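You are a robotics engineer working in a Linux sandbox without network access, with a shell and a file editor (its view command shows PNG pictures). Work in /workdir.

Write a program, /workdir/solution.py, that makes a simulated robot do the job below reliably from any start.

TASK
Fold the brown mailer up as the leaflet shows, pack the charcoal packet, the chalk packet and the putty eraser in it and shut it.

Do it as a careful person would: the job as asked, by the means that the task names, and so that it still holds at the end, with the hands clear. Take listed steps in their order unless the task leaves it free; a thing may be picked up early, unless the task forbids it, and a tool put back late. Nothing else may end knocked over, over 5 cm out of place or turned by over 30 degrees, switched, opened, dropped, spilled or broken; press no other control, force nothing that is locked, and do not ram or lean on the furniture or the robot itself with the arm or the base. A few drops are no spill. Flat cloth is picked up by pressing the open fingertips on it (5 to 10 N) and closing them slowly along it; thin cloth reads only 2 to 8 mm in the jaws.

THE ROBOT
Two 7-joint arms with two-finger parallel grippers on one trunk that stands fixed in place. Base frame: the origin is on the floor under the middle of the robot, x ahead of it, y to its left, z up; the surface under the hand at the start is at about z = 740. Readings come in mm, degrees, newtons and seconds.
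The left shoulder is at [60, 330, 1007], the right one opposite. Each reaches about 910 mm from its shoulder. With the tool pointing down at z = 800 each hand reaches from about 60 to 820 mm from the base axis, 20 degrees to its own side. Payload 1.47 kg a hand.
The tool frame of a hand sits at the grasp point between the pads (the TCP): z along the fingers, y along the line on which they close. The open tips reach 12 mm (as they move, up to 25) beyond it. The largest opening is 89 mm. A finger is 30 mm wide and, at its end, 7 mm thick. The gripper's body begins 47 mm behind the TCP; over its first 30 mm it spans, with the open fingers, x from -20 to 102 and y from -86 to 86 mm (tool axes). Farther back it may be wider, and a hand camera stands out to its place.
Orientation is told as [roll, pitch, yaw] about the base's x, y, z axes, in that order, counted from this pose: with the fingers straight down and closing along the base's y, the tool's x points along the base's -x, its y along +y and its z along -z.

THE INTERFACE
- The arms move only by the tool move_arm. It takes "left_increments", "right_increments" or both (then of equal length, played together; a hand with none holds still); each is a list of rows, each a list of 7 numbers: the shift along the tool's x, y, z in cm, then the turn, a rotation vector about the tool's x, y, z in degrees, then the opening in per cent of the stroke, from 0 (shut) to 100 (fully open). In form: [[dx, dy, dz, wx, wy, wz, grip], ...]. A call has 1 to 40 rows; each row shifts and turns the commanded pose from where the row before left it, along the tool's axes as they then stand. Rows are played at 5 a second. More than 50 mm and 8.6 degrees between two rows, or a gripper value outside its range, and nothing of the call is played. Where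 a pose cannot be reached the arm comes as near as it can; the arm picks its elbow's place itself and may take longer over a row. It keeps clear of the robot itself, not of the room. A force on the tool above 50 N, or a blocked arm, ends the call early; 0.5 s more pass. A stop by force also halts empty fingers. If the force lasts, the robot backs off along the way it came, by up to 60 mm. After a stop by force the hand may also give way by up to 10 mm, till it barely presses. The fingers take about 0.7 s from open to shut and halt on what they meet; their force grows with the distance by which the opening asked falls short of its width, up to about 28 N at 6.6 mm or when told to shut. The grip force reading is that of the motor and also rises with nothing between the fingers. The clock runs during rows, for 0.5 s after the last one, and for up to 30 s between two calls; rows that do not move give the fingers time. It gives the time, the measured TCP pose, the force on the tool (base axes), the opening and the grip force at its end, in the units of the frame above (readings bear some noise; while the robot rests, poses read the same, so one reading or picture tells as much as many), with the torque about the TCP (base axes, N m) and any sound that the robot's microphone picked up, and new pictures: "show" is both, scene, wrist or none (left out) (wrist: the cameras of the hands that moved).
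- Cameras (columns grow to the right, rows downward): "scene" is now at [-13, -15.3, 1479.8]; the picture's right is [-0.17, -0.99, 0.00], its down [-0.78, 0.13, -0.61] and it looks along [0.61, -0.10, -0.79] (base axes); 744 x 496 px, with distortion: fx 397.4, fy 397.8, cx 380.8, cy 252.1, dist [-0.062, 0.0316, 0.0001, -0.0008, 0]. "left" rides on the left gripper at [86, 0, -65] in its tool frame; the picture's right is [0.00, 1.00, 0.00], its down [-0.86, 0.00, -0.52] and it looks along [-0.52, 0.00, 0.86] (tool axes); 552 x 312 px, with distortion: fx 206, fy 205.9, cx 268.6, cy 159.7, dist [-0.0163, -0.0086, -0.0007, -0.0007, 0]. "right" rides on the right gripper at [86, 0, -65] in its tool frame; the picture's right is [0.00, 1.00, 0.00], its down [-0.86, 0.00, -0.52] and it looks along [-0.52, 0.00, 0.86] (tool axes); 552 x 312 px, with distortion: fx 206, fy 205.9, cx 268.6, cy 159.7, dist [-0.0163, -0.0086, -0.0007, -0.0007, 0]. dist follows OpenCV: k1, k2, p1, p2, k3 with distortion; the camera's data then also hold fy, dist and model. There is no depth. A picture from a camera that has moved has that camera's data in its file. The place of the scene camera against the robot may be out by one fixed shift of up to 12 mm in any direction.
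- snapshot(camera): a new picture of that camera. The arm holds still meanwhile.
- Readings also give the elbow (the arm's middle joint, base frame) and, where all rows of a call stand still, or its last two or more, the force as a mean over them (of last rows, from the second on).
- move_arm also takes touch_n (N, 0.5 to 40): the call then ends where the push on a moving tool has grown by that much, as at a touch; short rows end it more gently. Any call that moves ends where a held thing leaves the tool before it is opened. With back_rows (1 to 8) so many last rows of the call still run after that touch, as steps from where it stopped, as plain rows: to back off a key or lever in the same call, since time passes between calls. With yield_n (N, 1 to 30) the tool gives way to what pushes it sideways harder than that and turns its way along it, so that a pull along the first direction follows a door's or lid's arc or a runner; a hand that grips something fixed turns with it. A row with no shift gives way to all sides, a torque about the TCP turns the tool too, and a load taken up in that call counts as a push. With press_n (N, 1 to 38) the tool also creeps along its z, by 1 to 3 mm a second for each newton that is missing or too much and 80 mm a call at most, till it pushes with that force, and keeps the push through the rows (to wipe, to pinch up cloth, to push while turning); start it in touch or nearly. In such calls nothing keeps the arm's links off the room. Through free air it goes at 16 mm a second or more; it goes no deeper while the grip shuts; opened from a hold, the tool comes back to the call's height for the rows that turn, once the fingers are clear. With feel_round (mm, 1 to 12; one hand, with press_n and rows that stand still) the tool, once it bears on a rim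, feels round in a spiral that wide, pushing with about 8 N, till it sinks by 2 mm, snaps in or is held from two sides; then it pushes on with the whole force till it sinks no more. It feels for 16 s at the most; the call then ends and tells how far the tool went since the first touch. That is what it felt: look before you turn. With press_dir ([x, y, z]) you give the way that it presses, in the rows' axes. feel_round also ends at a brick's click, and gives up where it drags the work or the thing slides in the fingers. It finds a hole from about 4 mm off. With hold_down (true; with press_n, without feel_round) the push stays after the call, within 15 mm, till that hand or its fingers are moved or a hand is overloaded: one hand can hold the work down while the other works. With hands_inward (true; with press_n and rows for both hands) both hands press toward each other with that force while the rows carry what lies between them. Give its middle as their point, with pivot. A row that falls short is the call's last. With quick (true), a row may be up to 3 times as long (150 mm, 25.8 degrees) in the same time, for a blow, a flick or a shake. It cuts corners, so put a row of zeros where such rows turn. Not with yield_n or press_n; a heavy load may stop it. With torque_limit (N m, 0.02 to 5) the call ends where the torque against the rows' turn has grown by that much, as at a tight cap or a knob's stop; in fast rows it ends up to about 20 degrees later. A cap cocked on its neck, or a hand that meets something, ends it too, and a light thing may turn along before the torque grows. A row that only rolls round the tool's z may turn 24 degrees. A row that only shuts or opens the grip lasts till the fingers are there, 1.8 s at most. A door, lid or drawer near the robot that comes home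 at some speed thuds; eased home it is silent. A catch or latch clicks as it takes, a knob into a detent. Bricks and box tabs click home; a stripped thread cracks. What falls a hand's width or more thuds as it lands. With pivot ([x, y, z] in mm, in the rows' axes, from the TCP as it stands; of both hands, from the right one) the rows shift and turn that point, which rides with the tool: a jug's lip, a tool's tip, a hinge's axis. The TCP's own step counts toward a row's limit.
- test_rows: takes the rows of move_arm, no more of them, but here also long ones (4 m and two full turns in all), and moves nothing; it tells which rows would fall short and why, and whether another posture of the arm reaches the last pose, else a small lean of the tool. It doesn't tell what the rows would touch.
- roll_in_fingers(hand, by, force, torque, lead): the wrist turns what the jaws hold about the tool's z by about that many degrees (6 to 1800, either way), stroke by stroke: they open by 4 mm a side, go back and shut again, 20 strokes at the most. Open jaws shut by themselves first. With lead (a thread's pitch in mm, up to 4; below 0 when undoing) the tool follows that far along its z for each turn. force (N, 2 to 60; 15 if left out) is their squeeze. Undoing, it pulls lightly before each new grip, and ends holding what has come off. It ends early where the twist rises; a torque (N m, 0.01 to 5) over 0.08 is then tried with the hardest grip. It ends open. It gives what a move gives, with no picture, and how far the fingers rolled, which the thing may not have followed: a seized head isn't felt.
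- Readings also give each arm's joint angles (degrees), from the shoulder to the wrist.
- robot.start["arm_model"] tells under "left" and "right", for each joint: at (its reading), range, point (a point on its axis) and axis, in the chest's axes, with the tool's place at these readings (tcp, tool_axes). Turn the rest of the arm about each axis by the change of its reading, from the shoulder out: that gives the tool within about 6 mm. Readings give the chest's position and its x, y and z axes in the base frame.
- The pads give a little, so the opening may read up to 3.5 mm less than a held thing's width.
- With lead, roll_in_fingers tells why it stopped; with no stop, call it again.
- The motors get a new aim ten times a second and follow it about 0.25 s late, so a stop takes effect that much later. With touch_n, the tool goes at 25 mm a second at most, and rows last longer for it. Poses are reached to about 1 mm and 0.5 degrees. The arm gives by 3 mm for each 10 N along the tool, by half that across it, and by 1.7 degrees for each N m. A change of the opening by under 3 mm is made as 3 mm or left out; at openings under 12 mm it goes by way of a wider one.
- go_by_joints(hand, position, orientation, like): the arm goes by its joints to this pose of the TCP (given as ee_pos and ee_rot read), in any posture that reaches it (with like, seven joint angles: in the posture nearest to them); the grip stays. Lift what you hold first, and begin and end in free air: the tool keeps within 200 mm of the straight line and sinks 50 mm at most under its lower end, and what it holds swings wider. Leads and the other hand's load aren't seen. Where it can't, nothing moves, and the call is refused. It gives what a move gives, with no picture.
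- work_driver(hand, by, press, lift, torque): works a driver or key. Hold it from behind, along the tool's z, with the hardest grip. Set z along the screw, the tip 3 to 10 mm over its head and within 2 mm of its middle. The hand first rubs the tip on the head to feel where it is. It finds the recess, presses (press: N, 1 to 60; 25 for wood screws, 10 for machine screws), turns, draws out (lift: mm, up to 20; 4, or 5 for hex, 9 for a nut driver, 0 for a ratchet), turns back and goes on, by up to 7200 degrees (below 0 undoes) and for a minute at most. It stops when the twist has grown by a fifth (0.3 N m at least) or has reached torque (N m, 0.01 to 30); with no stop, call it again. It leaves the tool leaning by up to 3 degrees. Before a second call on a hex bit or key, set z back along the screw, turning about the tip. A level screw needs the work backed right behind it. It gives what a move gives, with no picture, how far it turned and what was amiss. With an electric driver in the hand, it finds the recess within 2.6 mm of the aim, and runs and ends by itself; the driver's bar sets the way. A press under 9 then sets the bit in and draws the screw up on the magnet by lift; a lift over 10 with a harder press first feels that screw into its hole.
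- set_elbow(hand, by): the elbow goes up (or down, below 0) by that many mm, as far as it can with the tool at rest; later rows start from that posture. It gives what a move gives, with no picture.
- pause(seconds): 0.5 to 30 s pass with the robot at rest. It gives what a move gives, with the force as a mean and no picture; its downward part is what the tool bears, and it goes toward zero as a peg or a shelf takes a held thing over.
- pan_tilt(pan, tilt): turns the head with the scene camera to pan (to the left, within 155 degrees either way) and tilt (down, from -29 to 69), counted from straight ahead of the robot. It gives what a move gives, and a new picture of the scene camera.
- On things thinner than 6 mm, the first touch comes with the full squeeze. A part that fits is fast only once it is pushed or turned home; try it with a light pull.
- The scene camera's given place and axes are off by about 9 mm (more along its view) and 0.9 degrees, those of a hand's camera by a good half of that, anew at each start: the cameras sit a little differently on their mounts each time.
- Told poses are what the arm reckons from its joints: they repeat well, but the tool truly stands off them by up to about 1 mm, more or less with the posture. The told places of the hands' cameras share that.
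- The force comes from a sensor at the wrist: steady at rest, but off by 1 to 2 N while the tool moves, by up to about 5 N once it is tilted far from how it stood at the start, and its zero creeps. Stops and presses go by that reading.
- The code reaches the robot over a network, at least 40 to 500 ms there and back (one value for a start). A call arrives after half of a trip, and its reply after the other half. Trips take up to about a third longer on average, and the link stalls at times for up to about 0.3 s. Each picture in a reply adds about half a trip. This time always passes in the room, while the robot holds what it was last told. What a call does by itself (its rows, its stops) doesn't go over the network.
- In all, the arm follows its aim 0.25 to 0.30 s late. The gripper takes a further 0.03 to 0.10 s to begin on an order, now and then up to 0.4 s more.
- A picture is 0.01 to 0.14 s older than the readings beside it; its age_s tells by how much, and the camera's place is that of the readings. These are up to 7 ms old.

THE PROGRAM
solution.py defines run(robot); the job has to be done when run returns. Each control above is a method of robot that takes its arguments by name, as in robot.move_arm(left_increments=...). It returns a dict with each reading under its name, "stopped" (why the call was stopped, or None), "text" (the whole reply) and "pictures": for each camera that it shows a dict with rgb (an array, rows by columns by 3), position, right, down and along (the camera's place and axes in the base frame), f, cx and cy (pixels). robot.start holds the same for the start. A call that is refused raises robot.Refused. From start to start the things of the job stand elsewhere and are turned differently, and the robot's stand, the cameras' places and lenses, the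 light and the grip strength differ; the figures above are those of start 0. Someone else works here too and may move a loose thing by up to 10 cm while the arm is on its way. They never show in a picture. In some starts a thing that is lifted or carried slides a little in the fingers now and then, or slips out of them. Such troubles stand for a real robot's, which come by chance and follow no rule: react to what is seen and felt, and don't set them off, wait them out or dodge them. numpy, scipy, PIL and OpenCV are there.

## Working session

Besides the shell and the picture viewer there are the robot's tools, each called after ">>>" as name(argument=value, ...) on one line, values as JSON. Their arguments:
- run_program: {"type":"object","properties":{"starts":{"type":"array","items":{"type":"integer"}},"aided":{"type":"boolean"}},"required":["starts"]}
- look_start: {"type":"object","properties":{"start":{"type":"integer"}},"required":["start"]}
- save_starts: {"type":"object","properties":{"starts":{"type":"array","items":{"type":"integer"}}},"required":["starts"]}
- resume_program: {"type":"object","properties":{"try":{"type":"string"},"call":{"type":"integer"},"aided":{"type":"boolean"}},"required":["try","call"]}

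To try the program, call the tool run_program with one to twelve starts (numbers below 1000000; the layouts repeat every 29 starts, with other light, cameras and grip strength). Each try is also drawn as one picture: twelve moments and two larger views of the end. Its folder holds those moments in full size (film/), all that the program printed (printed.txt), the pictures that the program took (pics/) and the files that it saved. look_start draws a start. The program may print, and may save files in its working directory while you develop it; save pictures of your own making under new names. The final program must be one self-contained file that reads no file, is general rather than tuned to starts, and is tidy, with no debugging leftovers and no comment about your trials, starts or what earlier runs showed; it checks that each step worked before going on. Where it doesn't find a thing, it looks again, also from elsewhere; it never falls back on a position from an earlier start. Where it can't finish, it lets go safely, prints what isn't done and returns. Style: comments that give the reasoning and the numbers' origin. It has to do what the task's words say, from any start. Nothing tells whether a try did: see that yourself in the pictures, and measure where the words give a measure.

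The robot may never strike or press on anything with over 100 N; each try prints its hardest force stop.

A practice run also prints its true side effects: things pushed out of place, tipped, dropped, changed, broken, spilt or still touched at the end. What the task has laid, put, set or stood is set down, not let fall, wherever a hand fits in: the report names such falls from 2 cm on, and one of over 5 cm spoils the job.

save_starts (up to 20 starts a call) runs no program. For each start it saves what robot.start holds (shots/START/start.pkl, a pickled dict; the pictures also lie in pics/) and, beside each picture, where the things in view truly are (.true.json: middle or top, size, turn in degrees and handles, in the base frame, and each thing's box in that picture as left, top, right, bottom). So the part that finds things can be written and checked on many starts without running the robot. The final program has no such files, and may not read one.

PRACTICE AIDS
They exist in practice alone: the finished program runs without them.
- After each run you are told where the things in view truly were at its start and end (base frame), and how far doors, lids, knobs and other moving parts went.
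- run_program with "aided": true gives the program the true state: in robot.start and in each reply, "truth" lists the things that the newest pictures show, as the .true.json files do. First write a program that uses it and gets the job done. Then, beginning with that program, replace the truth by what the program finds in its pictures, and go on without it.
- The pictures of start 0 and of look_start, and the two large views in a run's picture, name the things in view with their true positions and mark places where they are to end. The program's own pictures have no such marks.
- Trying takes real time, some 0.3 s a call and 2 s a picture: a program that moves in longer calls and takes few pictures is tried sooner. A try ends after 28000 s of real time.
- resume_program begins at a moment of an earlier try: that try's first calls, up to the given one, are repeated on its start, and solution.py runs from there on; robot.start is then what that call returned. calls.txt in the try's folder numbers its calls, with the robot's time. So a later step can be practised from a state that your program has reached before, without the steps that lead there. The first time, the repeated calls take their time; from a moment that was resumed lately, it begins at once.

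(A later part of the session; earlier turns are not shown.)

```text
truly, at the start (base frame, mm): brown mailer middle [396.0, 28.0, 741.0], turned -105.0 degrees; charcoal packet middle [561.0, -385.0, 757.0], turned -158.0 degrees; brown mailer inside top [400.0, 27.0, 743.0], turned -105.0 degrees; chalk packet middle [534.0, -304.0, 757.0], turned -162.0 degrees; putty eraser middle [508.0, -226.0, 757.0], turned -165.0 degrees; brown mailer back wall middle [481.0, 6.0, 741.0], turned to -0.0 degrees (shut 90.0, open 0.0); brown mailer lid middle [565.0, -16.0, 741.0], turned to -0.0 degrees (shut 90.0, open 0.0); brown mailer right back ear middle [451.0, -103.0, 741.0], turned to 0.0 degrees (shut 90.0, open 0.0); goods board middle [535.0, -307.0, 750.0], turned -161.0 degrees; brown mailer left back ear middle [508.0, 116.0, 741.0], turned to 0.0 degrees (shut 90.0, open 0.0); brown mailer right outer wall middle [363.0, -97.0, 741.0], turned to -0.0 degrees (shut 90.0, open 0.0); brown mailer left outer wall middle [429.0, 154.0, 741.0], turned to -0.0 degrees (shut 90.0, open 0.0); brown mailer right lid wing middle [536.0, -121.0, 741.0], turned to 0.0 degrees (shut 90.0, open 0.0); brown mailer left lid wing middle [591.0, 90.0, 741.0], turned to 0.0 degrees (shut 90.0, open 0.0); brown mailer front wall middle [311.0, 51.0, 741.0], turned to -0.0 degrees (shut 90.0, open 0.0); brown mailer right wall top middle [353.0, -136.0, 741.0], turned to 0.0 degrees (shut 90.0, open 0.0)
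truly, at the end (base frame, mm): brown mailer middle [430.0, 63.0, 741.0], turned -100.0 degrees; brown mailer right wall top middle [415.0, -26.0, 815.0], turned to 89.4 degrees (shut 90.0, open 0.0); brown mailer left wall top middle [445.0, 152.0, 814.0], turned to 92.4 degrees (shut 90.0, open 0.0); brown mailer right outer wall middle [415.0, -29.0, 778.0], turned to 89.6 degrees (shut 90.0, open 0.0); brown mailer left outer wall middle [446.0, 156.0, 778.0], turned to 89.6 degrees (shut 90.0, open 0.0); brown mailer left inner wall middle [445.0, 148.0, 779.0], turned to 87.0 degrees (shut 90.0, open 0.0); brown mailer lid middle [431.0, 63.0, 812.0], turned to 91.4 degrees (shut 90.0, open 0.0); goods board middle [535.0, -307.0, 750.0], turned -161.0 degrees; brown mailer front wall middle [379.0, 72.0, 778.0], turned to 89.3 degrees (shut 90.0, open 0.0); brown mailer back wall middle [480.0, 55.0, 778.0], turned to 91.0 degrees (shut 90.0, open 0.0)
truly, parts that move: brown mailer back wall turns from 90 (shut) to 0 (open) degrees: -0 at the start, -0 to 91.1 on the way, 91 at the end; brown mailer lid turns from 90 (shut) to 0 (open) degrees: -0 at the start, -3 to 91.5 on the way, 91.4 at the end; brown mailer right back ear turns from 90 (shut) to 0 (open) degrees: 0 at the start, -1.3 to 138.8 on the way, 89.5 at the end; brown mailer left back ear turns from 90 (shut) to 0 (open) degrees: 0 at the start, 0 to 137.4 on the way, 89.5 at the end; brown mailer right outer wall turns from 90 (shut) to 0 (open) degrees: -0 at the start, -0.1 to 90.3 on the way, 89.6 at the end; brown mailer left outer wall turns from 90 (shut) to 0 (open) degrees: -0 at the start, -0 to 90.3 on the way, 89.6 at the end; brown mailer right lid wing turns from 90 (shut) to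 0 (open) degrees: 0 at the start, 0 to 160.3 on the way, 95.6 at the end; brown mailer left lid wing turns from 90 (shut) to 0 (open) degrees: 0 at the start, -6.1 to 160.7 on the way, 95.9 at the end
The mailer is folded, packed and shut.

start 2173: the program ran to its end; ended at 1097 s after 550 calls; force stops 0; side effects: none; picture: runs/108_start2173/film.png
truly, at the start (base frame, mm): brown mailer middle [489.0, 147.0, 741.0], turned -90.0 degrees; charcoal packet middle [591.0, -275.0, 757.0], turned -101.0 degrees; brown mailer inside top [493.0, 147.0, 743.0], turned -90.0 degrees; chalk packet middle [507.0, -254.0, 757.0], turned -104.0 degrees; putty eraser middle [428.0, -234.0, 757.0], turned -107.0 degrees; brown mailer back wall middle [577.0, 147.0, 741.0], turned to -0.0 degrees (shut 90.0, open 0.0); brown mailer left back ear middle [575.0, 260.0, 741.0], turned to 0.0 degrees (shut 90.0, open 0.0); brown mailer lid middle [663.0, 147.0, 741.0], turned to -0.0 degrees (shut 90.0, open 0.0); brown mailer left lid wing middle [662.0, 256.0, 741.0], turned to 0.0 degrees (shut 90.0, open 0.0); brown mailer left outer wall middle [489.0, 277.0, 741.0], turned to -0.0 degrees (shut 90.0, open 0.0); brown mailer tuck flap middle [746.0, 147.0, 741.0], turned to -0.0 degrees (shut 90.0, open 0.0); brown mailer right back ear middle [575.0, 35.0, 741.0], turned to 0.0 degrees (shut 90.0, open 0.0); brown mailer right lid wing middle [662.0, 38.0, 741.0], turned to 0.0 degrees (shut 90.0, open 0.0); brown mailer left wall top middle [489.0, 317.0, 741.0], turned to 0.0 degrees (shut 90.0, open 0.0); brown mailer left inner wall middle [489.0, 356.0, 741.0], turned to 0.0 degrees (shut 90.0, open 0.0); brown mailer front wall middle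 [401.0, 147.0, 741.0], turned to -0.0 degrees (shut 90.0, open 0.0)
truly, at the end (base frame, mm): brown mailer right wall top middle [442.0, 40.0, 815.0], turned to 88.4 degrees (shut 90.0, open 0.0); brown mailer left wall top middle [443.0, 221.0, 814.0], turned to 92.2 degrees (shut 90.0, open 0.0); brown mailer right outer wall middle [442.0, 37.0, 778.0], turned to 89.6 degrees (shut 90.0, open 0.0); brown mailer left outer wall middle [443.0, 224.0, 778.0], turned to 89.6 degrees (shut 90.0, open 0.0); brown mailer left inner wall middle [443.0, 217.0, 779.0], turned to 87.3 degrees (shut 90.0, open 0.0); goods board middle [511.0, -255.0, 750.0], turned -104.0 degrees; brown mailer lid middle [443.0, 130.0, 812.0], turned to 91.5 degrees (shut 90.0, open 0.0); brown mailer front wall middle [391.0, 131.0, 778.0], turned to 89.3 degrees (shut 90.0, open 0.0); brown mailer back wall middle [494.0, 130.0, 778.0], turned to 91.0 degrees (shut 90.0, open 0.0)
truly, parts that move: brown mailer back wall turns from 90 (shut) to 0 (open) degrees: -0 at the start, -0 to 91.1 on the way, 91 at the end; brown mailer left back ear turns from 90 (shut) to 0 (open) degrees: 0 at the start, -0.1 to 139.2 on the way, 89.5 at the end; brown mailer lid turns from 90 (shut) to 0 (open) degrees: -0 at the start, -2.5 to 91.5 on the way, 91.5 at the end; brown mailer left lid wing turns from 90 (shut) to 0 (open) degrees: 0 at the start, -6.6 to 158.8 on the way, 94.7 at the end; brown mailer left outer wall turns from 90 (shut) to 0 (open) degrees: -0 at the start, -0.3 to 90.3 on the way, 89.6 at the end; brown mailer tuck flap turns from 90 (shut) to 0 (open) degrees: -0 at the start, -0 to 131.1 on the way, 88.1 at the end; brown mailer right back ear turns from 90 (shut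) to 0 (open) degrees: 0 at the start, -1.4 to 140.5 on the way, 89.5 at the end; brown mailer right lid wing turns from 90 (shut) to 0 (open) degrees: 0 at the start, 0 to 159.8 on the way, 95.3 at the end
The chalk packet: it has moved. Trying again.
The mailer is folded, packed and shut.

start 2182: the program ran to its end; ended at 942 s after 540 calls; force stops 0; side effects: none; picture: runs/108_start2182/film.png
truly, at the start (base frame, mm): brown mailer middle [299.0, 194.0, 741.0], turned -82.0 degrees; charcoal packet middle [462.0, -105.0, 757.0], turned 15.0 degrees; brown mailer inside top [303.0, 195.0, 743.0], turned -82.0 degrees; chalk packet middle [480.0, -189.0, 757.0], turned 12.0 degrees; putty eraser middle [497.0, -269.0, 757.0], turned 9.0 degrees; brown mailer back wall middle [386.0, 207.0, 741.0], turned to -0.0 degrees (shut 90.0, open 0.0); brown mailer lid middle [472.0, 219.0, 741.0], turned to -0.0 degrees (shut 90.0, open 0.0); brown mailer right back ear middle [401.0, 95.0, 741.0], turned to 0.0 degrees (shut 90.0, open 0.0); brown mailer right lid wing middle [486.0, 111.0, 741.0], turned to 0.0 degrees (shut 90.0, open 0.0); goods board middle [479.0, -185.0, 750.0], turned 12.0 degrees; brown mailer tuck flap middle [554.0, 231.0, 741.0], turned to -0.0 degrees (shut 90.0, open 0.0); brown mailer right outer wall middle [317.0, 65.0, 741.0], turned to -0.0 degrees (shut 90.0, open 0.0); brown mailer left lid wing middle [455.0, 326.0, 741.0], turned to 0.0 degrees (shut 90.0, open 0.0); brown mailer left back ear middle [369.0, 318.0, 741.0], turned to 0.0 degrees (shut 90.0, open 0.0); brown mailer right wall top middle [323.0, 26.0, 741.0], turned to 0.0 degrees (shut 90.0, open 0.0); brown mailer right inner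 wall middle [329.0, -13.0, 741.0], turned to 0.0 degrees (shut 90.0, open 0.0)
truly, at the end (base frame, mm): brown mailer right wall top middle [417.0, 120.0, 815.0], turned to 87.1 degrees (shut 90.0, open 0.0); brown mailer left wall top middle [410.0, 300.0, 814.0], turned to 91.4 degrees (shut 90.0, open 0.0); brown mailer right outer wall middle [417.0, 116.0, 778.0], turned to 89.6 degrees (shut 90.0, open 0.0); brown mailer right lid wing middle [419.0, 129.0, 786.0], turned to 93.1 degrees (shut 90.0, open 0.0); brown mailer left outer wall middle [410.0, 303.0, 778.0], turned to 89.6 degrees (shut 90.0, open 0.0); brown mailer left inner wall middle [410.0, 296.0, 779.0], turned to 88.0 degrees (shut 90.0, open 0.0); goods board middle [479.0, -185.0, 750.0], turned 12.0 degrees; brown mailer lid middle [414.0, 210.0, 813.0], turned to 91.2 degrees (shut 90.0, open 0.0); brown mailer front wall middle [362.0, 208.0, 778.0], turned to 89.3 degrees (shut 90.0, open 0.0); brown mailer back wall middle [464.0, 212.0, 778.0], turned to 91.0 degrees (shut 90.0, open 0.0)
truly, parts that move: brown mailer back wall turns from 90 (shut) to 0 (open) degrees: -0 at the start, -0 to 91.1 on the way, 91 at the end; brown mailer lid turns from 90 (shut) to 0 (open) degrees: -0 at the start, -2.6 to 91.5 on the way, 91.2 at the end; brown mailer right back ear turns from 90 (shut) to 0 (open) degrees: 0 at the start, -4.5 to 137.8 on the way, 89.4 at the end; brown mailer right lid wing turns from 90 (shut) to 0 (open) degrees: 0 at the start, 0 to 156.2 on the way, 93.1 at the end; brown mailer tuck flap turns from 90 (shut) to 0 (open) degrees: -0 at the start, -0 to 132 on the way, 88.5 at the end; brown mailer right outer wall turns from 90 (shut) to 0 (open) degrees: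 -0 at the start, -0 to 90.3 on the way, 89.6 at the end; brown mailer left lid wing turns from 90 (shut) to 0 (open) degrees: 0 at the start, -7 to 161 on the way, 95.9 at the end; brown mailer left back ear turns from 90 (shut) to 0 (open) degrees: 0 at the start, -1.1 to 132.8 on the way, 89.5 at the end
The charcoal packet: it has moved. Trying again.
The mailer is folded, packed and shut.

start 2225: the program ran to its end; ended at 687 s after 419 calls; force stops 0; side effects: none; picture: runs/108_start2225/film.png
truly, at the start (base frame, mm): brown mailer middle [482.0, 220.0, 741.0], turned -105.0 degrees; charcoal packet middle [572.0, -239.0, 757.0], turned 145.0 degrees; brown mailer inside top [485.0, 218.0, 743.0], turned -105.0 degrees; chalk packet middle [626.0, -171.0, 757.0], turned 142.0 degrees; putty eraser middle [676.0, -107.0, 757.0], turned 138.0 degrees; goods board middle [623.0, -174.0, 750.0], turned 142.0 degrees; brown mailer front wall middle [397.0, 243.0, 741.0], turned to -0.0 degrees (shut 90.0, open 0.0); brown mailer right front ear middle [368.0, 134.0, 741.0], turned to -0.0 degrees (shut 90.0, open 0.0); brown mailer right inner wall middle [426.0, 18.0, 741.0], turned to 0.0 degrees (shut 90.0, open 0.0); brown mailer left front ear middle [428.0, 351.0, 741.0], turned to -0.0 degrees (shut 90.0, open 0.0); brown mailer right outer wall middle [447.0, 94.0, 741.0], turned to -0.0 degrees (shut 90.0, open 0.0); brown mailer left outer wall middle [516.0, 345.0, 741.0], turned to -0.0 degrees (shut 90.0, open 0.0); brown mailer back wall middle [567.0, 196.0, 741.0], turned to -0.0 degrees (shut 90.0, open 0.0); brown mailer right wall top middle [436.0, 56.0, 741.0], turned to 0.0 degrees (shut 90.0, open 0.0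); brown mailer right back ear middle [535.0, 88.0, 741.0], turned to 0.0 degrees (shut 90.0, open 0.0); brown mailer left wall top middle [527.0, 383.0, 741.0], turned to 0.0 degrees (shut 90.0, open 0.0)
truly, at the end (base frame, mm): brown mailer middle [411.0, 118.0, 741.0], turned -120.0 degrees; charcoal packet middle [572.0, -239.0, 757.0], turned 145.0 degrees; brown mailer inside top [415.0, 116.0, 743.0], turned -120.0 degrees; chalk packet middle [415.0, 113.0, 751.0], turned 153.0 degrees; putty eraser middle [676.0, -104.0, 757.0], turned 138.0 degrees; brown mailer right lid wing middle [397.0, 0.0, 863.0], turned to 1.1 degrees (shut 90.0, open 0.0); brown mailer tuck flap middle [450.0, 95.0, 947.0], turned to -0.1 degrees (shut 90.0, open 0.0); brown mailer lid middle [453.0, 94.0, 864.0], turned to 1.5 degrees (shut 90.0, open 0.0); brown mailer left lid wing middle [508.0, 188.0, 863.0], turned to 0.5 degrees (shut 90.0, open 0.0); brown mailer right wall top middle [365.0, 40.0, 814.0], turned to 90.4 degrees (shut 90.0, open 0.0); brown mailer left wall top middle [457.0, 196.0, 814.0], turned to 92.7 degrees (shut 90.0, open 0.0); brown mailer right outer wall middle [364.0, 37.0, 778.0], turned to 89.6 degrees (shut 90.0, open 0.0); brown mailer right inner wall middle [367.0, 44.0, 779.0], turned to 89.0 degrees (shut 90.0, open 0.0); brown mailer left outer wall middle [459.0, 199.0, 778.0], turned to 89.6 degrees (shut 90.0, open 0.0); brown mailer left inner wall middle [455.0, 192.0, 779.0], turned to 86.7 degrees (shut 90.0, open 0.0); brown mailer back wall middle [455.0, 92.0, 778.0], turned to 91.0 degrees (shut 90.0, open 0.0)
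truly, parts that move: brown mailer front wall turns from 90 (shut) to 0 (open) degrees: -0 at the start, -0 to 133.3 on the way, 89.4 at the end; brown mailer right front ear turns from 90 (shut) to 0 (open) degrees: -0 at the start, -0 to 145.6 on the way, 89.5 at the end; brown mailer right inner wall turns from 90 (shut) to 0 (open) degrees: 0 at the start, 0 to 109.2 on the way, 89 at the end; brown mailer left front ear turns from 90 (shut) to 0 (open) degrees: -0 at the start, -0 to 139.8 on the way, 89.5 at the end; brown mailer right outer wall turns from 90 (shut) to 0 (open) degrees: -0 at the start, -0 to 90.3 on the way, 89.6 at the end; brown mailer left outer wall turns from 90 (shut) to 0 (open) degrees: -0 at the start, -0 to 90.2 on the way, 89.6 at the end; brown mailer back wall turns from 90 (shut) to 0 (open) degrees: -0 at the start, -0 to 91 on the way, 91 at the end; brown mailer right wall top turns from 90 (shut) to 0 (open) degrees: 0 at the start, -0.3 to 98.1 on the way, 90.4 at the end
The putty eraser: the mailer is not where or as it should be. Trying again.
Trouble with packing the putty eraser: the mailer is not where or as it should be.
Trouble with packing the putty eraser: the mailer is not where or as it should be.
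Trouble with packing the putty eraser: the mailer is not where or as it should be.
Not done: packing the putty eraser, packing the charcoal packet, the tuck, the left wing, the right wing, shutting the lid.

start 2261: the program ran to its end; ended at 971 s after 541 calls; force stops 0; side effects: none; picture: runs/108_start2261/film.png
truly, at the start (base frame, mm): brown mailer middle [435.0, 245.0, 741.0], turned -113.0 degrees; charcoal packet middle [540.0, -259.0, 757.0], turned 116.0 degrees; brown mailer inside top [439.0, 243.0, 743.0], turned -113.0 degrees; chalk packet middle [619.0, -226.0, 757.0], turned 113.0 degrees; putty eraser middle [695.0, -194.0, 757.0], turned 109.0 degrees; brown mailer right outer wall middle [385.0, 125.0, 741.0], turned to -0.0 degrees (shut 90.0, open 0.0); brown mailer right wall top middle [369.0, 88.0, 741.0], turned to 0.0 degrees (shut 90.0, open 0.0); brown mailer right inner wall middle [354.0, 52.0, 741.0], turned to 0.0 degrees (shut 90.0, open 0.0); brown mailer right front ear middle [312.0, 174.0, 741.0], turned to -0.0 degrees (shut 90.0, open 0.0); goods board middle [615.0, -228.0, 750.0], turned 113.0 degrees; brown mailer right back ear middle [471.0, 107.0, 741.0], turned to 0.0 degrees (shut 90.0, open 0.0); brown mailer front wall middle [354.0, 279.0, 741.0], turned to -0.0 degrees (shut 90.0, open 0.0); brown mailer back wall middle [516.0, 211.0, 741.0], turned to -0.0 degrees (shut 90.0, open 0.0); brown mailer right lid wing middle [553.0, 77.0, 741.0], turned to 0.0 degrees (shut 90.0, open 0.0); brown mailer lid middle [596.0, 177.0, 741.0], turned to -0.0 degrees (shut 90.0, open 0.0); brown mailer left front ear middle [399.0, 382.0, 741.0], turned to -0.0 degrees (shut 90.0, open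 0.0)
truly, at the end (base frame, mm): brown mailer middle [438.0, 129.0, 741.0], turned -88.0 degrees; brown mailer right wall top middle [442.0, 39.0, 815.0], turned to 87.5 degrees (shut 90.0, open 0.0); brown mailer left wall top middle [435.0, 219.0, 814.0], turned to 91.8 degrees (shut 90.0, open 0.0); brown mailer right outer wall middle [442.0, 36.0, 778.0], turned to 89.6 degrees (shut 90.0, open 0.0); brown mailer left outer wall middle [435.0, 223.0, 778.0], turned to 89.6 degrees (shut 90.0, open 0.0); brown mailer left inner wall middle [435.0, 216.0, 779.0], turned to 87.7 degrees (shut 90.0, open 0.0); brown mailer lid middle [439.0, 129.0, 812.0], turned to 91.5 degrees (shut 90.0, open 0.0); brown mailer front wall middle [386.0, 127.0, 778.0], turned to 89.3 degrees (shut 90.0, open 0.0); goods board middle [616.0, -227.0, 750.0], turned 113.0 degrees; brown mailer back wall middle [489.0, 131.0, 778.0], turned to 91.0 degrees (shut 90.0, open 0.0)
truly, parts that move: brown mailer right outer wall turns from 90 (shut) to 0 (open) degrees: -0 at the start, -0 to 90.3 on the way, 89.6 at the end; brown mailer right wall top turns from 90 (shut) to 0 (open) degrees: 0 at the start, -0.3 to 98.3 on the way, 87.5 at the end; brown mailer right inner wall turns from 90 (shut) to 0 (open) degrees: 0 at the start, 0 to 108.5 on the way, 91.9 at the end; brown mailer right front ear turns from 90 (shut) to 0 (open) degrees: -0 at the start, -0 to 147.6 on the way, 89.5 at the end; brown mailer right back ear turns from 90 (shut) to 0 (open) degrees: 0 at the start, -3.7 to 144.4 on the way, 89.5 at the end; brown mailer front wall turns from 90 (shut) to 0 (open) degrees: -0 at the start, -0 to 133.4 on the way, 89.3 at the end; brown mailer back wall turns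 from 90 (shut) to 0 (open) degrees: -0 at the start, -0 to 91.1 on the way, 91 at the end; brown mailer right lid wing turns from 90 (shut) to 0 (open) degrees: 0 at the start, 0 to 159.6 on the way, 95 at the end
The mailer is folded, packed and shut.

start 2278: the program ran to its end; ended at 953 s after 533 calls; force stops 0; side effects: none; picture: runs/108_start2278/film.png
truly, at the start (base frame, mm): brown mailer middle [440.0, 212.0, 741.0], turned -86.0 degrees; charcoal packet middle [608.0, -323.0, 757.0], turned -135.0 degrees; brown mailer inside top [444.0, 212.0, 743.0], turned -86.0 degrees; chalk packet middle [551.0, -258.0, 757.0], turned -139.0 degrees; putty eraser middle [496.0, -197.0, 757.0], turned -142.0 degrees; brown mailer right outer wall middle [449.0, 82.0, 741.0], turned to -0.0 degrees (shut 90.0, open 0.0); brown mailer front wall middle [353.0, 205.0, 741.0], turned to -0.0 degrees (shut 90.0, open 0.0); brown mailer right front ear middle [362.0, 93.0, 741.0], turned to -0.0 degrees (shut 90.0, open 0.0); brown mailer back wall middle [528.0, 218.0, 741.0], turned to -0.0 degrees (shut 90.0, open 0.0); brown mailer right back ear middle [535.0, 105.0, 741.0], turned to 0.0 degrees (shut 90.0, open 0.0); brown mailer right wall top middle [452.0, 42.0, 741.0], turned to 0.0 degrees (shut 90.0, open 0.0); brown mailer right inner wall middle [455.0, 3.0, 741.0], turned to 0.0 degrees (shut 90.0, open 0.0); brown mailer left front ear middle [346.0, 318.0, 741.0], turned to -0.0 degrees (shut 90.0, open 0.0); brown mailer left outer wall middle [431.0, 341.0, 741.0], turned to -0.0 degrees (shut 90.0, open 0.0); brown mailer right lid wing middle [621.0, 115.0, 741.0], turned to 0.0 degrees (shut 90.0, open 0.0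); brown mailer lid middle [614.0, 224.0, 741.0], turned to -0.0 degrees (shut 90.0, open 0.0)
truly, at the end (base frame, mm): brown mailer middle [430.0, 117.0, 741.0], turned -88.0 degrees; brown mailer right wall top middle [433.0, 27.0, 815.0], turned to 89.9 degrees (shut 90.0, open 0.0); brown mailer left wall top middle [427.0, 208.0, 814.0], turned to 92.4 degrees (shut 90.0, open 0.0); brown mailer right outer wall middle [433.0, 24.0, 778.0], turned to 89.6 degrees (shut 90.0, open 0.0); brown mailer right lid wing middle [435.0, 37.0, 786.0], turned to 93.3 degrees (shut 90.0, open 0.0); brown mailer left outer wall middle [427.0, 211.0, 778.0], turned to 89.6 degrees (shut 90.0, open 0.0); brown mailer left inner wall middle [427.0, 204.0, 779.0], turned to 87.1 degrees (shut 90.0, open 0.0); brown mailer lid middle [430.0, 117.0, 812.0], turned to 91.5 degrees (shut 90.0, open 0.0); goods board middle [553.0, -261.0, 750.0], turned -139.0 degrees; brown mailer front wall middle [378.0, 116.0, 778.0], turned to 89.3 degrees (shut 90.0, open 0.0); brown mailer tuck flap middle [381.0, 116.0, 777.0], turned to 88.1 degrees (shut 90.0, open 0.0); brown mailer back wall middle [481.0, 119.0, 778.0], turned to 91.0 degrees (shut 90.0, open 0.0)
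truly, parts that move: brown mailer right outer wall turns from 90 (shut) to 0 (open) degrees: -0 at the start, -0 to 90.3 on the way, 89.6 at the end; brown mailer front wall turns from 90 (shut) to 0 (open) degrees: -0 at the start, -0 to 132.6 on the way, 89.3 at the end; brown mailer right front ear turns from 90 (shut) to 0 (open) degrees: -0 at the start, -0 to 147.2 on the way, 89.5 at the end; brown mailer back wall turns from 90 (shut) to 0 (open) degrees: -0 at the start, -0 to 91.1 on the way, 91 at the end; brown mailer right back ear turns from 90 (shut) to 0 (open) degrees: 0 at the start, -3.9 to 139.1 on the way, 89.4 at the end; brown mailer right wall top turns from 90 (shut) to 0 (open) degrees: 0 at the start, -0.3 to 99 on the way, 89.9 at the end; brown mailer right inner wall turns from 90 (shut) to 0 (open) degrees: 0 at the start, 0 to 108.9 on the way, 89.5 at the end; brown mailer left front ear turns from 90 (shut) to 0 (open) degrees: -0 at the start, -0 to 139.8 on the way, 89.5 at the end
The mailer is folded, packed and shut.

start 2306: the program ran to its end; ended at 1023 s after 559 calls; force stops 0; side effects: none; picture: runs/108_start2306/film.png
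truly, at the start (base frame, mm): brown mailer middle [439.0, 296.0, 741.0], turned -55.0 degrees; charcoal packet middle [581.0, -252.0, 757.0], turned -157.0 degrees; brown mailer inside top [442.0, 299.0, 743.0], turned -55.0 degrees; chalk packet middle [552.0, -171.0, 757.0], turned -161.0 degrees; putty eraser middle [525.0, -94.0, 757.0], turned -164.0 degrees; brown mailer back wall middle [511.0, 347.0, 741.0], turned to -0.0 degrees (shut 90.0, open 0.0); brown mailer left back ear middle [444.0, 438.0, 741.0], turned to 0.0 degrees (shut 90.0, open 0.0); brown mailer lid middle [581.0, 397.0, 741.0], turned to -0.0 degrees (shut 90.0, open 0.0); brown mailer left outer wall middle [364.0, 402.0, 741.0], turned to -0.0 degrees (shut 90.0, open 0.0); brown mailer right back ear middle [575.0, 255.0, 741.0], turned to 0.0 degrees (shut 90.0, open 0.0); brown mailer front wall middle [368.0, 246.0, 741.0], turned to 0.0 degrees (shut 90.0, open 0.0); brown mailer left lid wing middle [517.0, 486.0, 741.0], turned to 0.0 degrees (shut 90.0, open 0.0); brown mailer right outer wall middle [514.0, 190.0, 741.0], turned to -0.0 degrees (shut 90.0, open 0.0); brown mailer left wall top middle [341.0, 435.0, 741.0], turned to 0.0 degrees (shut 90.0, open 0.0); brown mailer left front ear middle [303.0, 338.0, 741.0], turned to -0.0 degrees (shut 90.0, open 0.0); brown mailer right lid wing middle [643.0, 308.0, 741.0], turned to 0.0 degrees (shut 90.0, open 0.0)
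truly, at the end (base frame, mm): brown mailer right wall top middle [430.0, 104.0, 815.0], turned to 88.1 degrees (shut 90.0, open 0.0); brown mailer left wall top middle [437.0, 284.0, 814.0], turned to 92.0 degrees (shut 90.0, open 0.0); brown mailer right outer wall middle [430.0, 101.0, 778.0], turned to 89.6 degrees (shut 90.0, open 0.0); brown mailer right lid wing middle [433.0, 115.0, 786.0], turned to 95.7 degrees (shut 90.0, open 0.0); brown mailer left outer wall middle [438.0, 288.0, 778.0], turned to 89.6 degrees (shut 90.0, open 0.0); brown mailer left inner wall middle [437.0, 281.0, 779.0], turned to 87.4 degrees (shut 90.0, open 0.0); brown mailer lid middle [434.0, 194.0, 812.0], turned to 91.5 degrees (shut 90.0, open 0.0); goods board middle [554.0, -175.0, 750.0], turned -161.0 degrees; brown mailer front wall middle [382.0, 196.0, 778.0], turned to 89.3 degrees (shut 90.0, open 0.0)
truly, parts that move: brown mailer back wall turns from 90 (shut) to 0 (open) degrees: -0 at the start, -0 to 91.1 on the way, 91 at the end; brown mailer left back ear turns from 90 (shut) to 0 (open) degrees: 0 at the start, -1.3 to 135.2 on the way, 89.5 at the end; brown mailer lid turns from 90 (shut) to 0 (open) degrees: -0 at the start, -3.1 to 91.5 on the way, 91.5 at the end; brown mailer left outer wall turns from 90 (shut) to 0 (open) degrees: -0 at the start, -0 to 90.3 on the way, 89.6 at the end; brown mailer right back ear turns from 90 (shut) to 0 (open) degrees: 0 at the start, -3.8 to 140.2 on the way, 89.5 at the end; brown mailer front wall turns from 90 (shut) to 0 (open) degrees: 0 at the start, 0 to 133.4 on the way, 89.3 at the end; brown mailer left lid wing turns from 90 (shut) to 0 (open) degrees: 0 at the start, -6.9 to 161.6 on the way,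 96.4 at the end; brown mailer right outer wall turns from 90 (shut) to 0 (open) degrees: -0 at the start, -0 to 90.3 on the way, 89.6 at the end
The charcoal packet: it has slipped out of the fingers. Trying again.
The mailer is folded, packed and shut.

start 2320: the program ran to its end; ended at 1026 s after 525 calls; force stops 0; side effects: none; picture: runs/108_start2320/film.png
truly, at the start (base frame, mm): brown mailer middle [448.0, 146.0, 741.0], turned -114.0 degrees; charcoal packet middle [597.0, -315.0, 757.0], turned -102.0 degrees; brown mailer inside top [452.0, 144.0, 743.0], turned -114.0 degrees; chalk packet middle [514.0, -293.0, 757.0], turned -105.0 degrees; putty eraser middle [434.0, -272.0, 757.0], turned -108.0 degrees; goods board middle [518.0, -294.0, 750.0], turned -105.0 degrees; brown mailer back wall middle [529.0, 110.0, 741.0], turned to -0.0 degrees (shut 90.0, open 0.0); brown mailer right outer wall middle [396.0, 26.0, 741.0], turned to -0.0 degrees (shut 90.0, open 0.0); brown mailer right back ear middle [482.0, 8.0, 741.0], turned to 0.0 degrees (shut 90.0, open 0.0); brown mailer front wall middle [368.0, 181.0, 741.0], turned to -0.0 degrees (shut 90.0, open 0.0); brown mailer right wall top middle [380.0, -10.0, 741.0], turned to 0.0 degrees (shut 90.0, open 0.0); brown mailer right front ear middle [324.0, 77.0, 741.0], turned to -0.0 degrees (shut 90.0, open 0.0); brown mailer lid middle [608.0, 76.0, 741.0], turned to -0.0 degrees (shut 90.0, open 0.0); brown mailer right lid wing middle [564.0, -23.0, 741.0], turned to 0.0 degrees (shut 90.0, open 0.0); brown mailer left back ear middle [572.0, 214.0, 741.0], turned to 0.0 degrees (shut 90.0, open 0.0); brown mailer right inner wall middle [365.0, -46.0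, 741.0], turned to 0.0 degrees (shut 90.0, open 0.0)
truly, at the end (base frame, mm): brown mailer middle [441.0, 121.0, 741.0], turned -90.0 degrees; brown mailer right wall top middle [441.0, 31.0, 815.0], turned to 87.9 degrees (shut 90.0, open 0.0); brown mailer left wall top middle [441.0, 211.0, 814.0], turned to 91.4 degrees (shut 90.0, open 0.0); brown mailer right outer wall middle [441.0, 28.0, 778.0], turned to 89.6 degrees (shut 90.0, open 0.0); brown mailer left outer wall middle [441.0, 215.0, 778.0], turned to 89.6 degrees (shut 90.0, open 0.0); brown mailer left inner wall middle [441.0, 207.0, 779.0], turned to 88.0 degrees (shut 90.0, open 0.0); brown mailer lid middle [441.0, 121.0, 812.0], turned to 91.5 degrees (shut 90.0, open 0.0); goods board middle [518.0, -293.0, 750.0], turned -105.0 degrees; brown mailer front wall middle [389.0, 121.0, 778.0], turned to 89.3 degrees (shut 90.0, open 0.0); brown mailer back wall middle [492.0, 121.0, 778.0], turned to 91.0 degrees (shut 90.0, open 0.0)
truly, parts that move: brown mailer back wall turns from 90 (shut) to 0 (open) degrees: -0 at the start, -0 to 91.1 on the way, 91 at the end; brown mailer right outer wall turns from 90 (shut) to 0 (open) degrees: -0 at the start, -0 to 90.3 on the way, 89.6 at the end; brown mailer right back ear turns from 90 (shut) to 0 (open) degrees: 0 at the start, -3.6 to 138.6 on the way, 89.5 at the end; brown mailer front wall turns from 90 (shut) to 0 (open) degrees: -0 at the start, -0 to 134.2 on the way, 89.3 at the end; brown mailer right wall top turns from 90 (shut) to 0 (open) degrees: 0 at the start, -0.3 to 99.3 on the way, 87.9 at the end; brown mailer right front ear turns from 90 (shut) to 0 (open) degrees: -0 at the start, -0.6 to 146.3 on the way,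 89.5 at the end; brown mailer lid turns from 90 (shut) to 0 (open) degrees: -0 at the start, -2.3 to 91.5 on the way, 91.5 at the end; brown mailer right lid wing turns from 90 (shut) to 0 (open) degrees: 0 at the start, 0 to 160.7 on the way, 95.6 at the end
The mailer is folded, packed and shut.

start 2354: the program ran to its end; ended at 1153 s after 545 calls; force stops 0; side effects: none; picture: runs/108_start2354/film.png
truly, at the start (base frame, mm): brown mailer middle [346.0, 113.0, 741.0], turned -64.0 degrees; charcoal packet middle [468.0, -338.0, 757.0], turned -164.0 degrees; brown mailer inside top [350.0, 115.0, 743.0], turned -64.0 degrees; chalk packet middle [450.0, -254.0, 757.0], turned -168.0 degrees; putty eraser middle [432.0, -174.0, 757.0], turned -171.0 degrees; goods board middle [451.0, -258.0, 750.0], turned -168.0 degrees; brown mailer right back ear middle [474.0, 50.0, 741.0], turned to 0.0 degrees (shut 90.0, open 0.0); brown mailer back wall middle [425.0, 152.0, 741.0], turned to -0.0 degrees (shut 90.0, open 0.0); brown mailer right outer wall middle [404.0, -3.0, 741.0], turned to -0.0 degrees (shut 90.0, open 0.0); brown mailer right lid wing middle [550.0, 92.0, 741.0], turned to 0.0 degrees (shut 90.0, open 0.0); brown mailer right wall top middle [421.0, -39.0, 741.0], turned to 0.0 degrees (shut 90.0, open 0.0); brown mailer lid middle [503.0, 190.0, 741.0], turned to -0.0 degrees (shut 90.0, open 0.0); brown mailer right inner wall middle [438.0, -74.0, 741.0], turned to 0.0 degrees (shut 90.0, open 0.0); brown mailer right front ear middle [318.0, -26.0, 741.0], turned to -0.0 degrees (shut 90.0, open 0.0); brown mailer front wall middle [267.0, 75.0, 741.0], turned to -0.0 degrees (shut 90.0, open 0.0);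 brown mailer tuck flap middle [577.0, 227.0, 741.0], turned to -0.0 degrees (shut 90.0, open 0.0)
truly, at the end (base frame, mm): brown mailer middle [422.0, 144.0, 741.0], turned -87.0 degrees; brown mailer right wall top middle [426.0, 54.0, 815.0], turned to 89.5 degrees (shut 90.0, open 0.0); brown mailer left wall top middle [417.0, 234.0, 814.0], turned to 92.4 degrees (shut 90.0, open 0.0); brown mailer right outer wall middle [427.0, 51.0, 778.0], turned to 89.6 degrees (shut 90.0, open 0.0); brown mailer left outer wall middle [417.0, 238.0, 778.0], turned to 89.6 degrees (shut 90.0, open 0.0); brown mailer left inner wall middle [417.0, 231.0, 779.0], turned to 87.0 degrees (shut 90.0, open 0.0); goods board middle [451.0, -258.0, 750.0], turned -168.0 degrees; brown mailer lid middle [422.0, 144.0, 812.0], turned to 91.5 degrees (shut 90.0, open 0.0); brown mailer front wall middle [370.0, 142.0, 778.0], turned to 89.3 degrees (shut 90.0, open 0.0); brown mailer back wall middle [473.0, 147.0, 778.0], turned to 91.0 degrees (shut 90.0, open 0.0)
truly, parts that move: brown mailer right back ear turns from 90 (shut) to 0 (open) degrees: 0 at the start, -3.7 to 136.8 on the way, 89.4 at the end; brown mailer back wall turns from 90 (shut) to 0 (open) degrees: -0 at the start, -0 to 91.1 on the way, 91 at the end; brown mailer right outer wall turns from 90 (shut) to 0 (open) degrees: -0 at the start, -0 to 90.3 on the way, 89.6 at the end; brown mailer right lid wing turns from 90 (shut) to 0 (open) degrees: 0 at the start, 0 to 155.7 on the way, 92.9 at the end; brown mailer right wall top turns from 90 (shut) to 0 (open) degrees: 0 at the start, -0.3 to 99.1 on the way, 89.5 at the end; brown mailer lid turns from 90 (shut) to 0 (open) degrees: -0 at the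 start, -4.3 to 91.5 on the way, 91.5 at the end; brown mailer right inner wall turns from 90 (shut) to 0 (open) degrees: 0 at the start, 0 to 108.9 on the way, 89.9 at the end; brown mailer right front ear turns from 90 (shut) to 0 (open) degrees: -0 at the start, -0 to 145.9 on the way, 89.5 at the end
The charcoal packet: it has slipped out of the fingers. Trying again.
The mailer is folded, packed and shut.
```

```bash
cd /workdir && ls runs/108_start2225 && cat runs/108_start2225/printed.txt && ls runs/108_start2225/pics | tail -40 && tail -70 runs/108_start2225/calls.txt | cut -c1-220
```

```text
calls.txt
film
film.png
pics
printed.txt
solution.py
The putty eraser: the mailer is not where or as it should be. Trying again.
Trouble with packing the putty eraser: the mailer is not where or as it should be.
Trouble with packing the putty eraser: the mailer is not where or as it should be.
Trouble with packing the putty eraser: the mailer is not where or as it should be.
Not done: packing the putty eraser, packing the charcoal packet, the tuck, the left wing, the right wing, shutting the lid.
422_right.json
422_right.png
423_left.json
423_left.png
426_scene.json
426_scene.png
427_right.json
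427_right.png
428_left.json
428_left.png
429_scene.json
429_scene.png
430_right.json
430_right.png
431_left.json
431_left.png
432_scene.json
432_scene.png
433_right.json
433_right.png
434_left.json
434_left.png
437_scene.json
437_scene.png
438_right.json
438_right.png
439_left.json
439_left.png
440_scene.json
440_scene.png
441_right.json
441_right.png
442_left.json
442_left.png
443_scene.json
443_scene.png
444_right.json
444_right.png
445_left.json
445_left.png
350 630.1 s move_arm
351 630.2 s snapshot
352 633.8 s move_arm
353 635.2 s move_arm
354 635.3 s snapshot
355 635.5 s snapshot
356 635.7 s snapshot
357 635.9 s snapshot
358 638.0 s move_arm
359 641.1 s go_by_joints
360 641.2 s test_rows
361 644.3 s move_arm
362 644.4 s snapshot
363 645.8 s move_arm
364 645.9 s snapshot
365 647.4 s move_arm
366 647.5 s snapshot
367 648.9 s move_arm
368 651.1 s move_arm
369 652.0 s move_arm
370 653.4 s move_arm
371 657.9 s move_arm
372 658.0 s snapshot
373 658.1 s snapshot
374 658.3 s snapshot
375 658.7 s snapshot
376 658.9 s snapshot
377 659.1 s snapshot
378 659.5 s snapshot
379 659.7 s snapshot
380 659.9 s snapshot
381 665.2 s move_arm
382 668.1 s move_arm
383 669.0 s move_arm
384 670.4 s move_arm
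385 672.6 s move_arm
386 675.2 s move_arm
387 675.3 s snapshot
388 675.5 s snapshot
389 675.7 s snapshot
390 676.1 s snapshot
391 676.3 s snapshot
392 676.4 s snapshot
393 676.9 s snapshot
394 677.0 s snapshot
395 677.2 s snapshot
396 678.4 s move_arm
397 679.2 s move_arm
398 679.3 s snapshot
399 679.5 s snapshot
400 679.7 s snapshot
401 680.1 s snapshot
402 680.3 s snapshot
403 680.4 s snapshot
404 680.9 s snapshot
405 681.0 s snapshot
406 681.2 s snapshot
407 682.4 s move_arm
408 683.2 s move_arm
409 683.3 s snapshot
410 683.5 s snapshot
411 683.6 s snapshot
412 684.0 s snapshot
413 684.2 s snapshot
414 684.4 s snapshot
415 684.8 s snapshot
416 685.0 s snapshot
417 685.1 s snapshot
418 686.3 s move_arm
419 687.1 s move_arm
```

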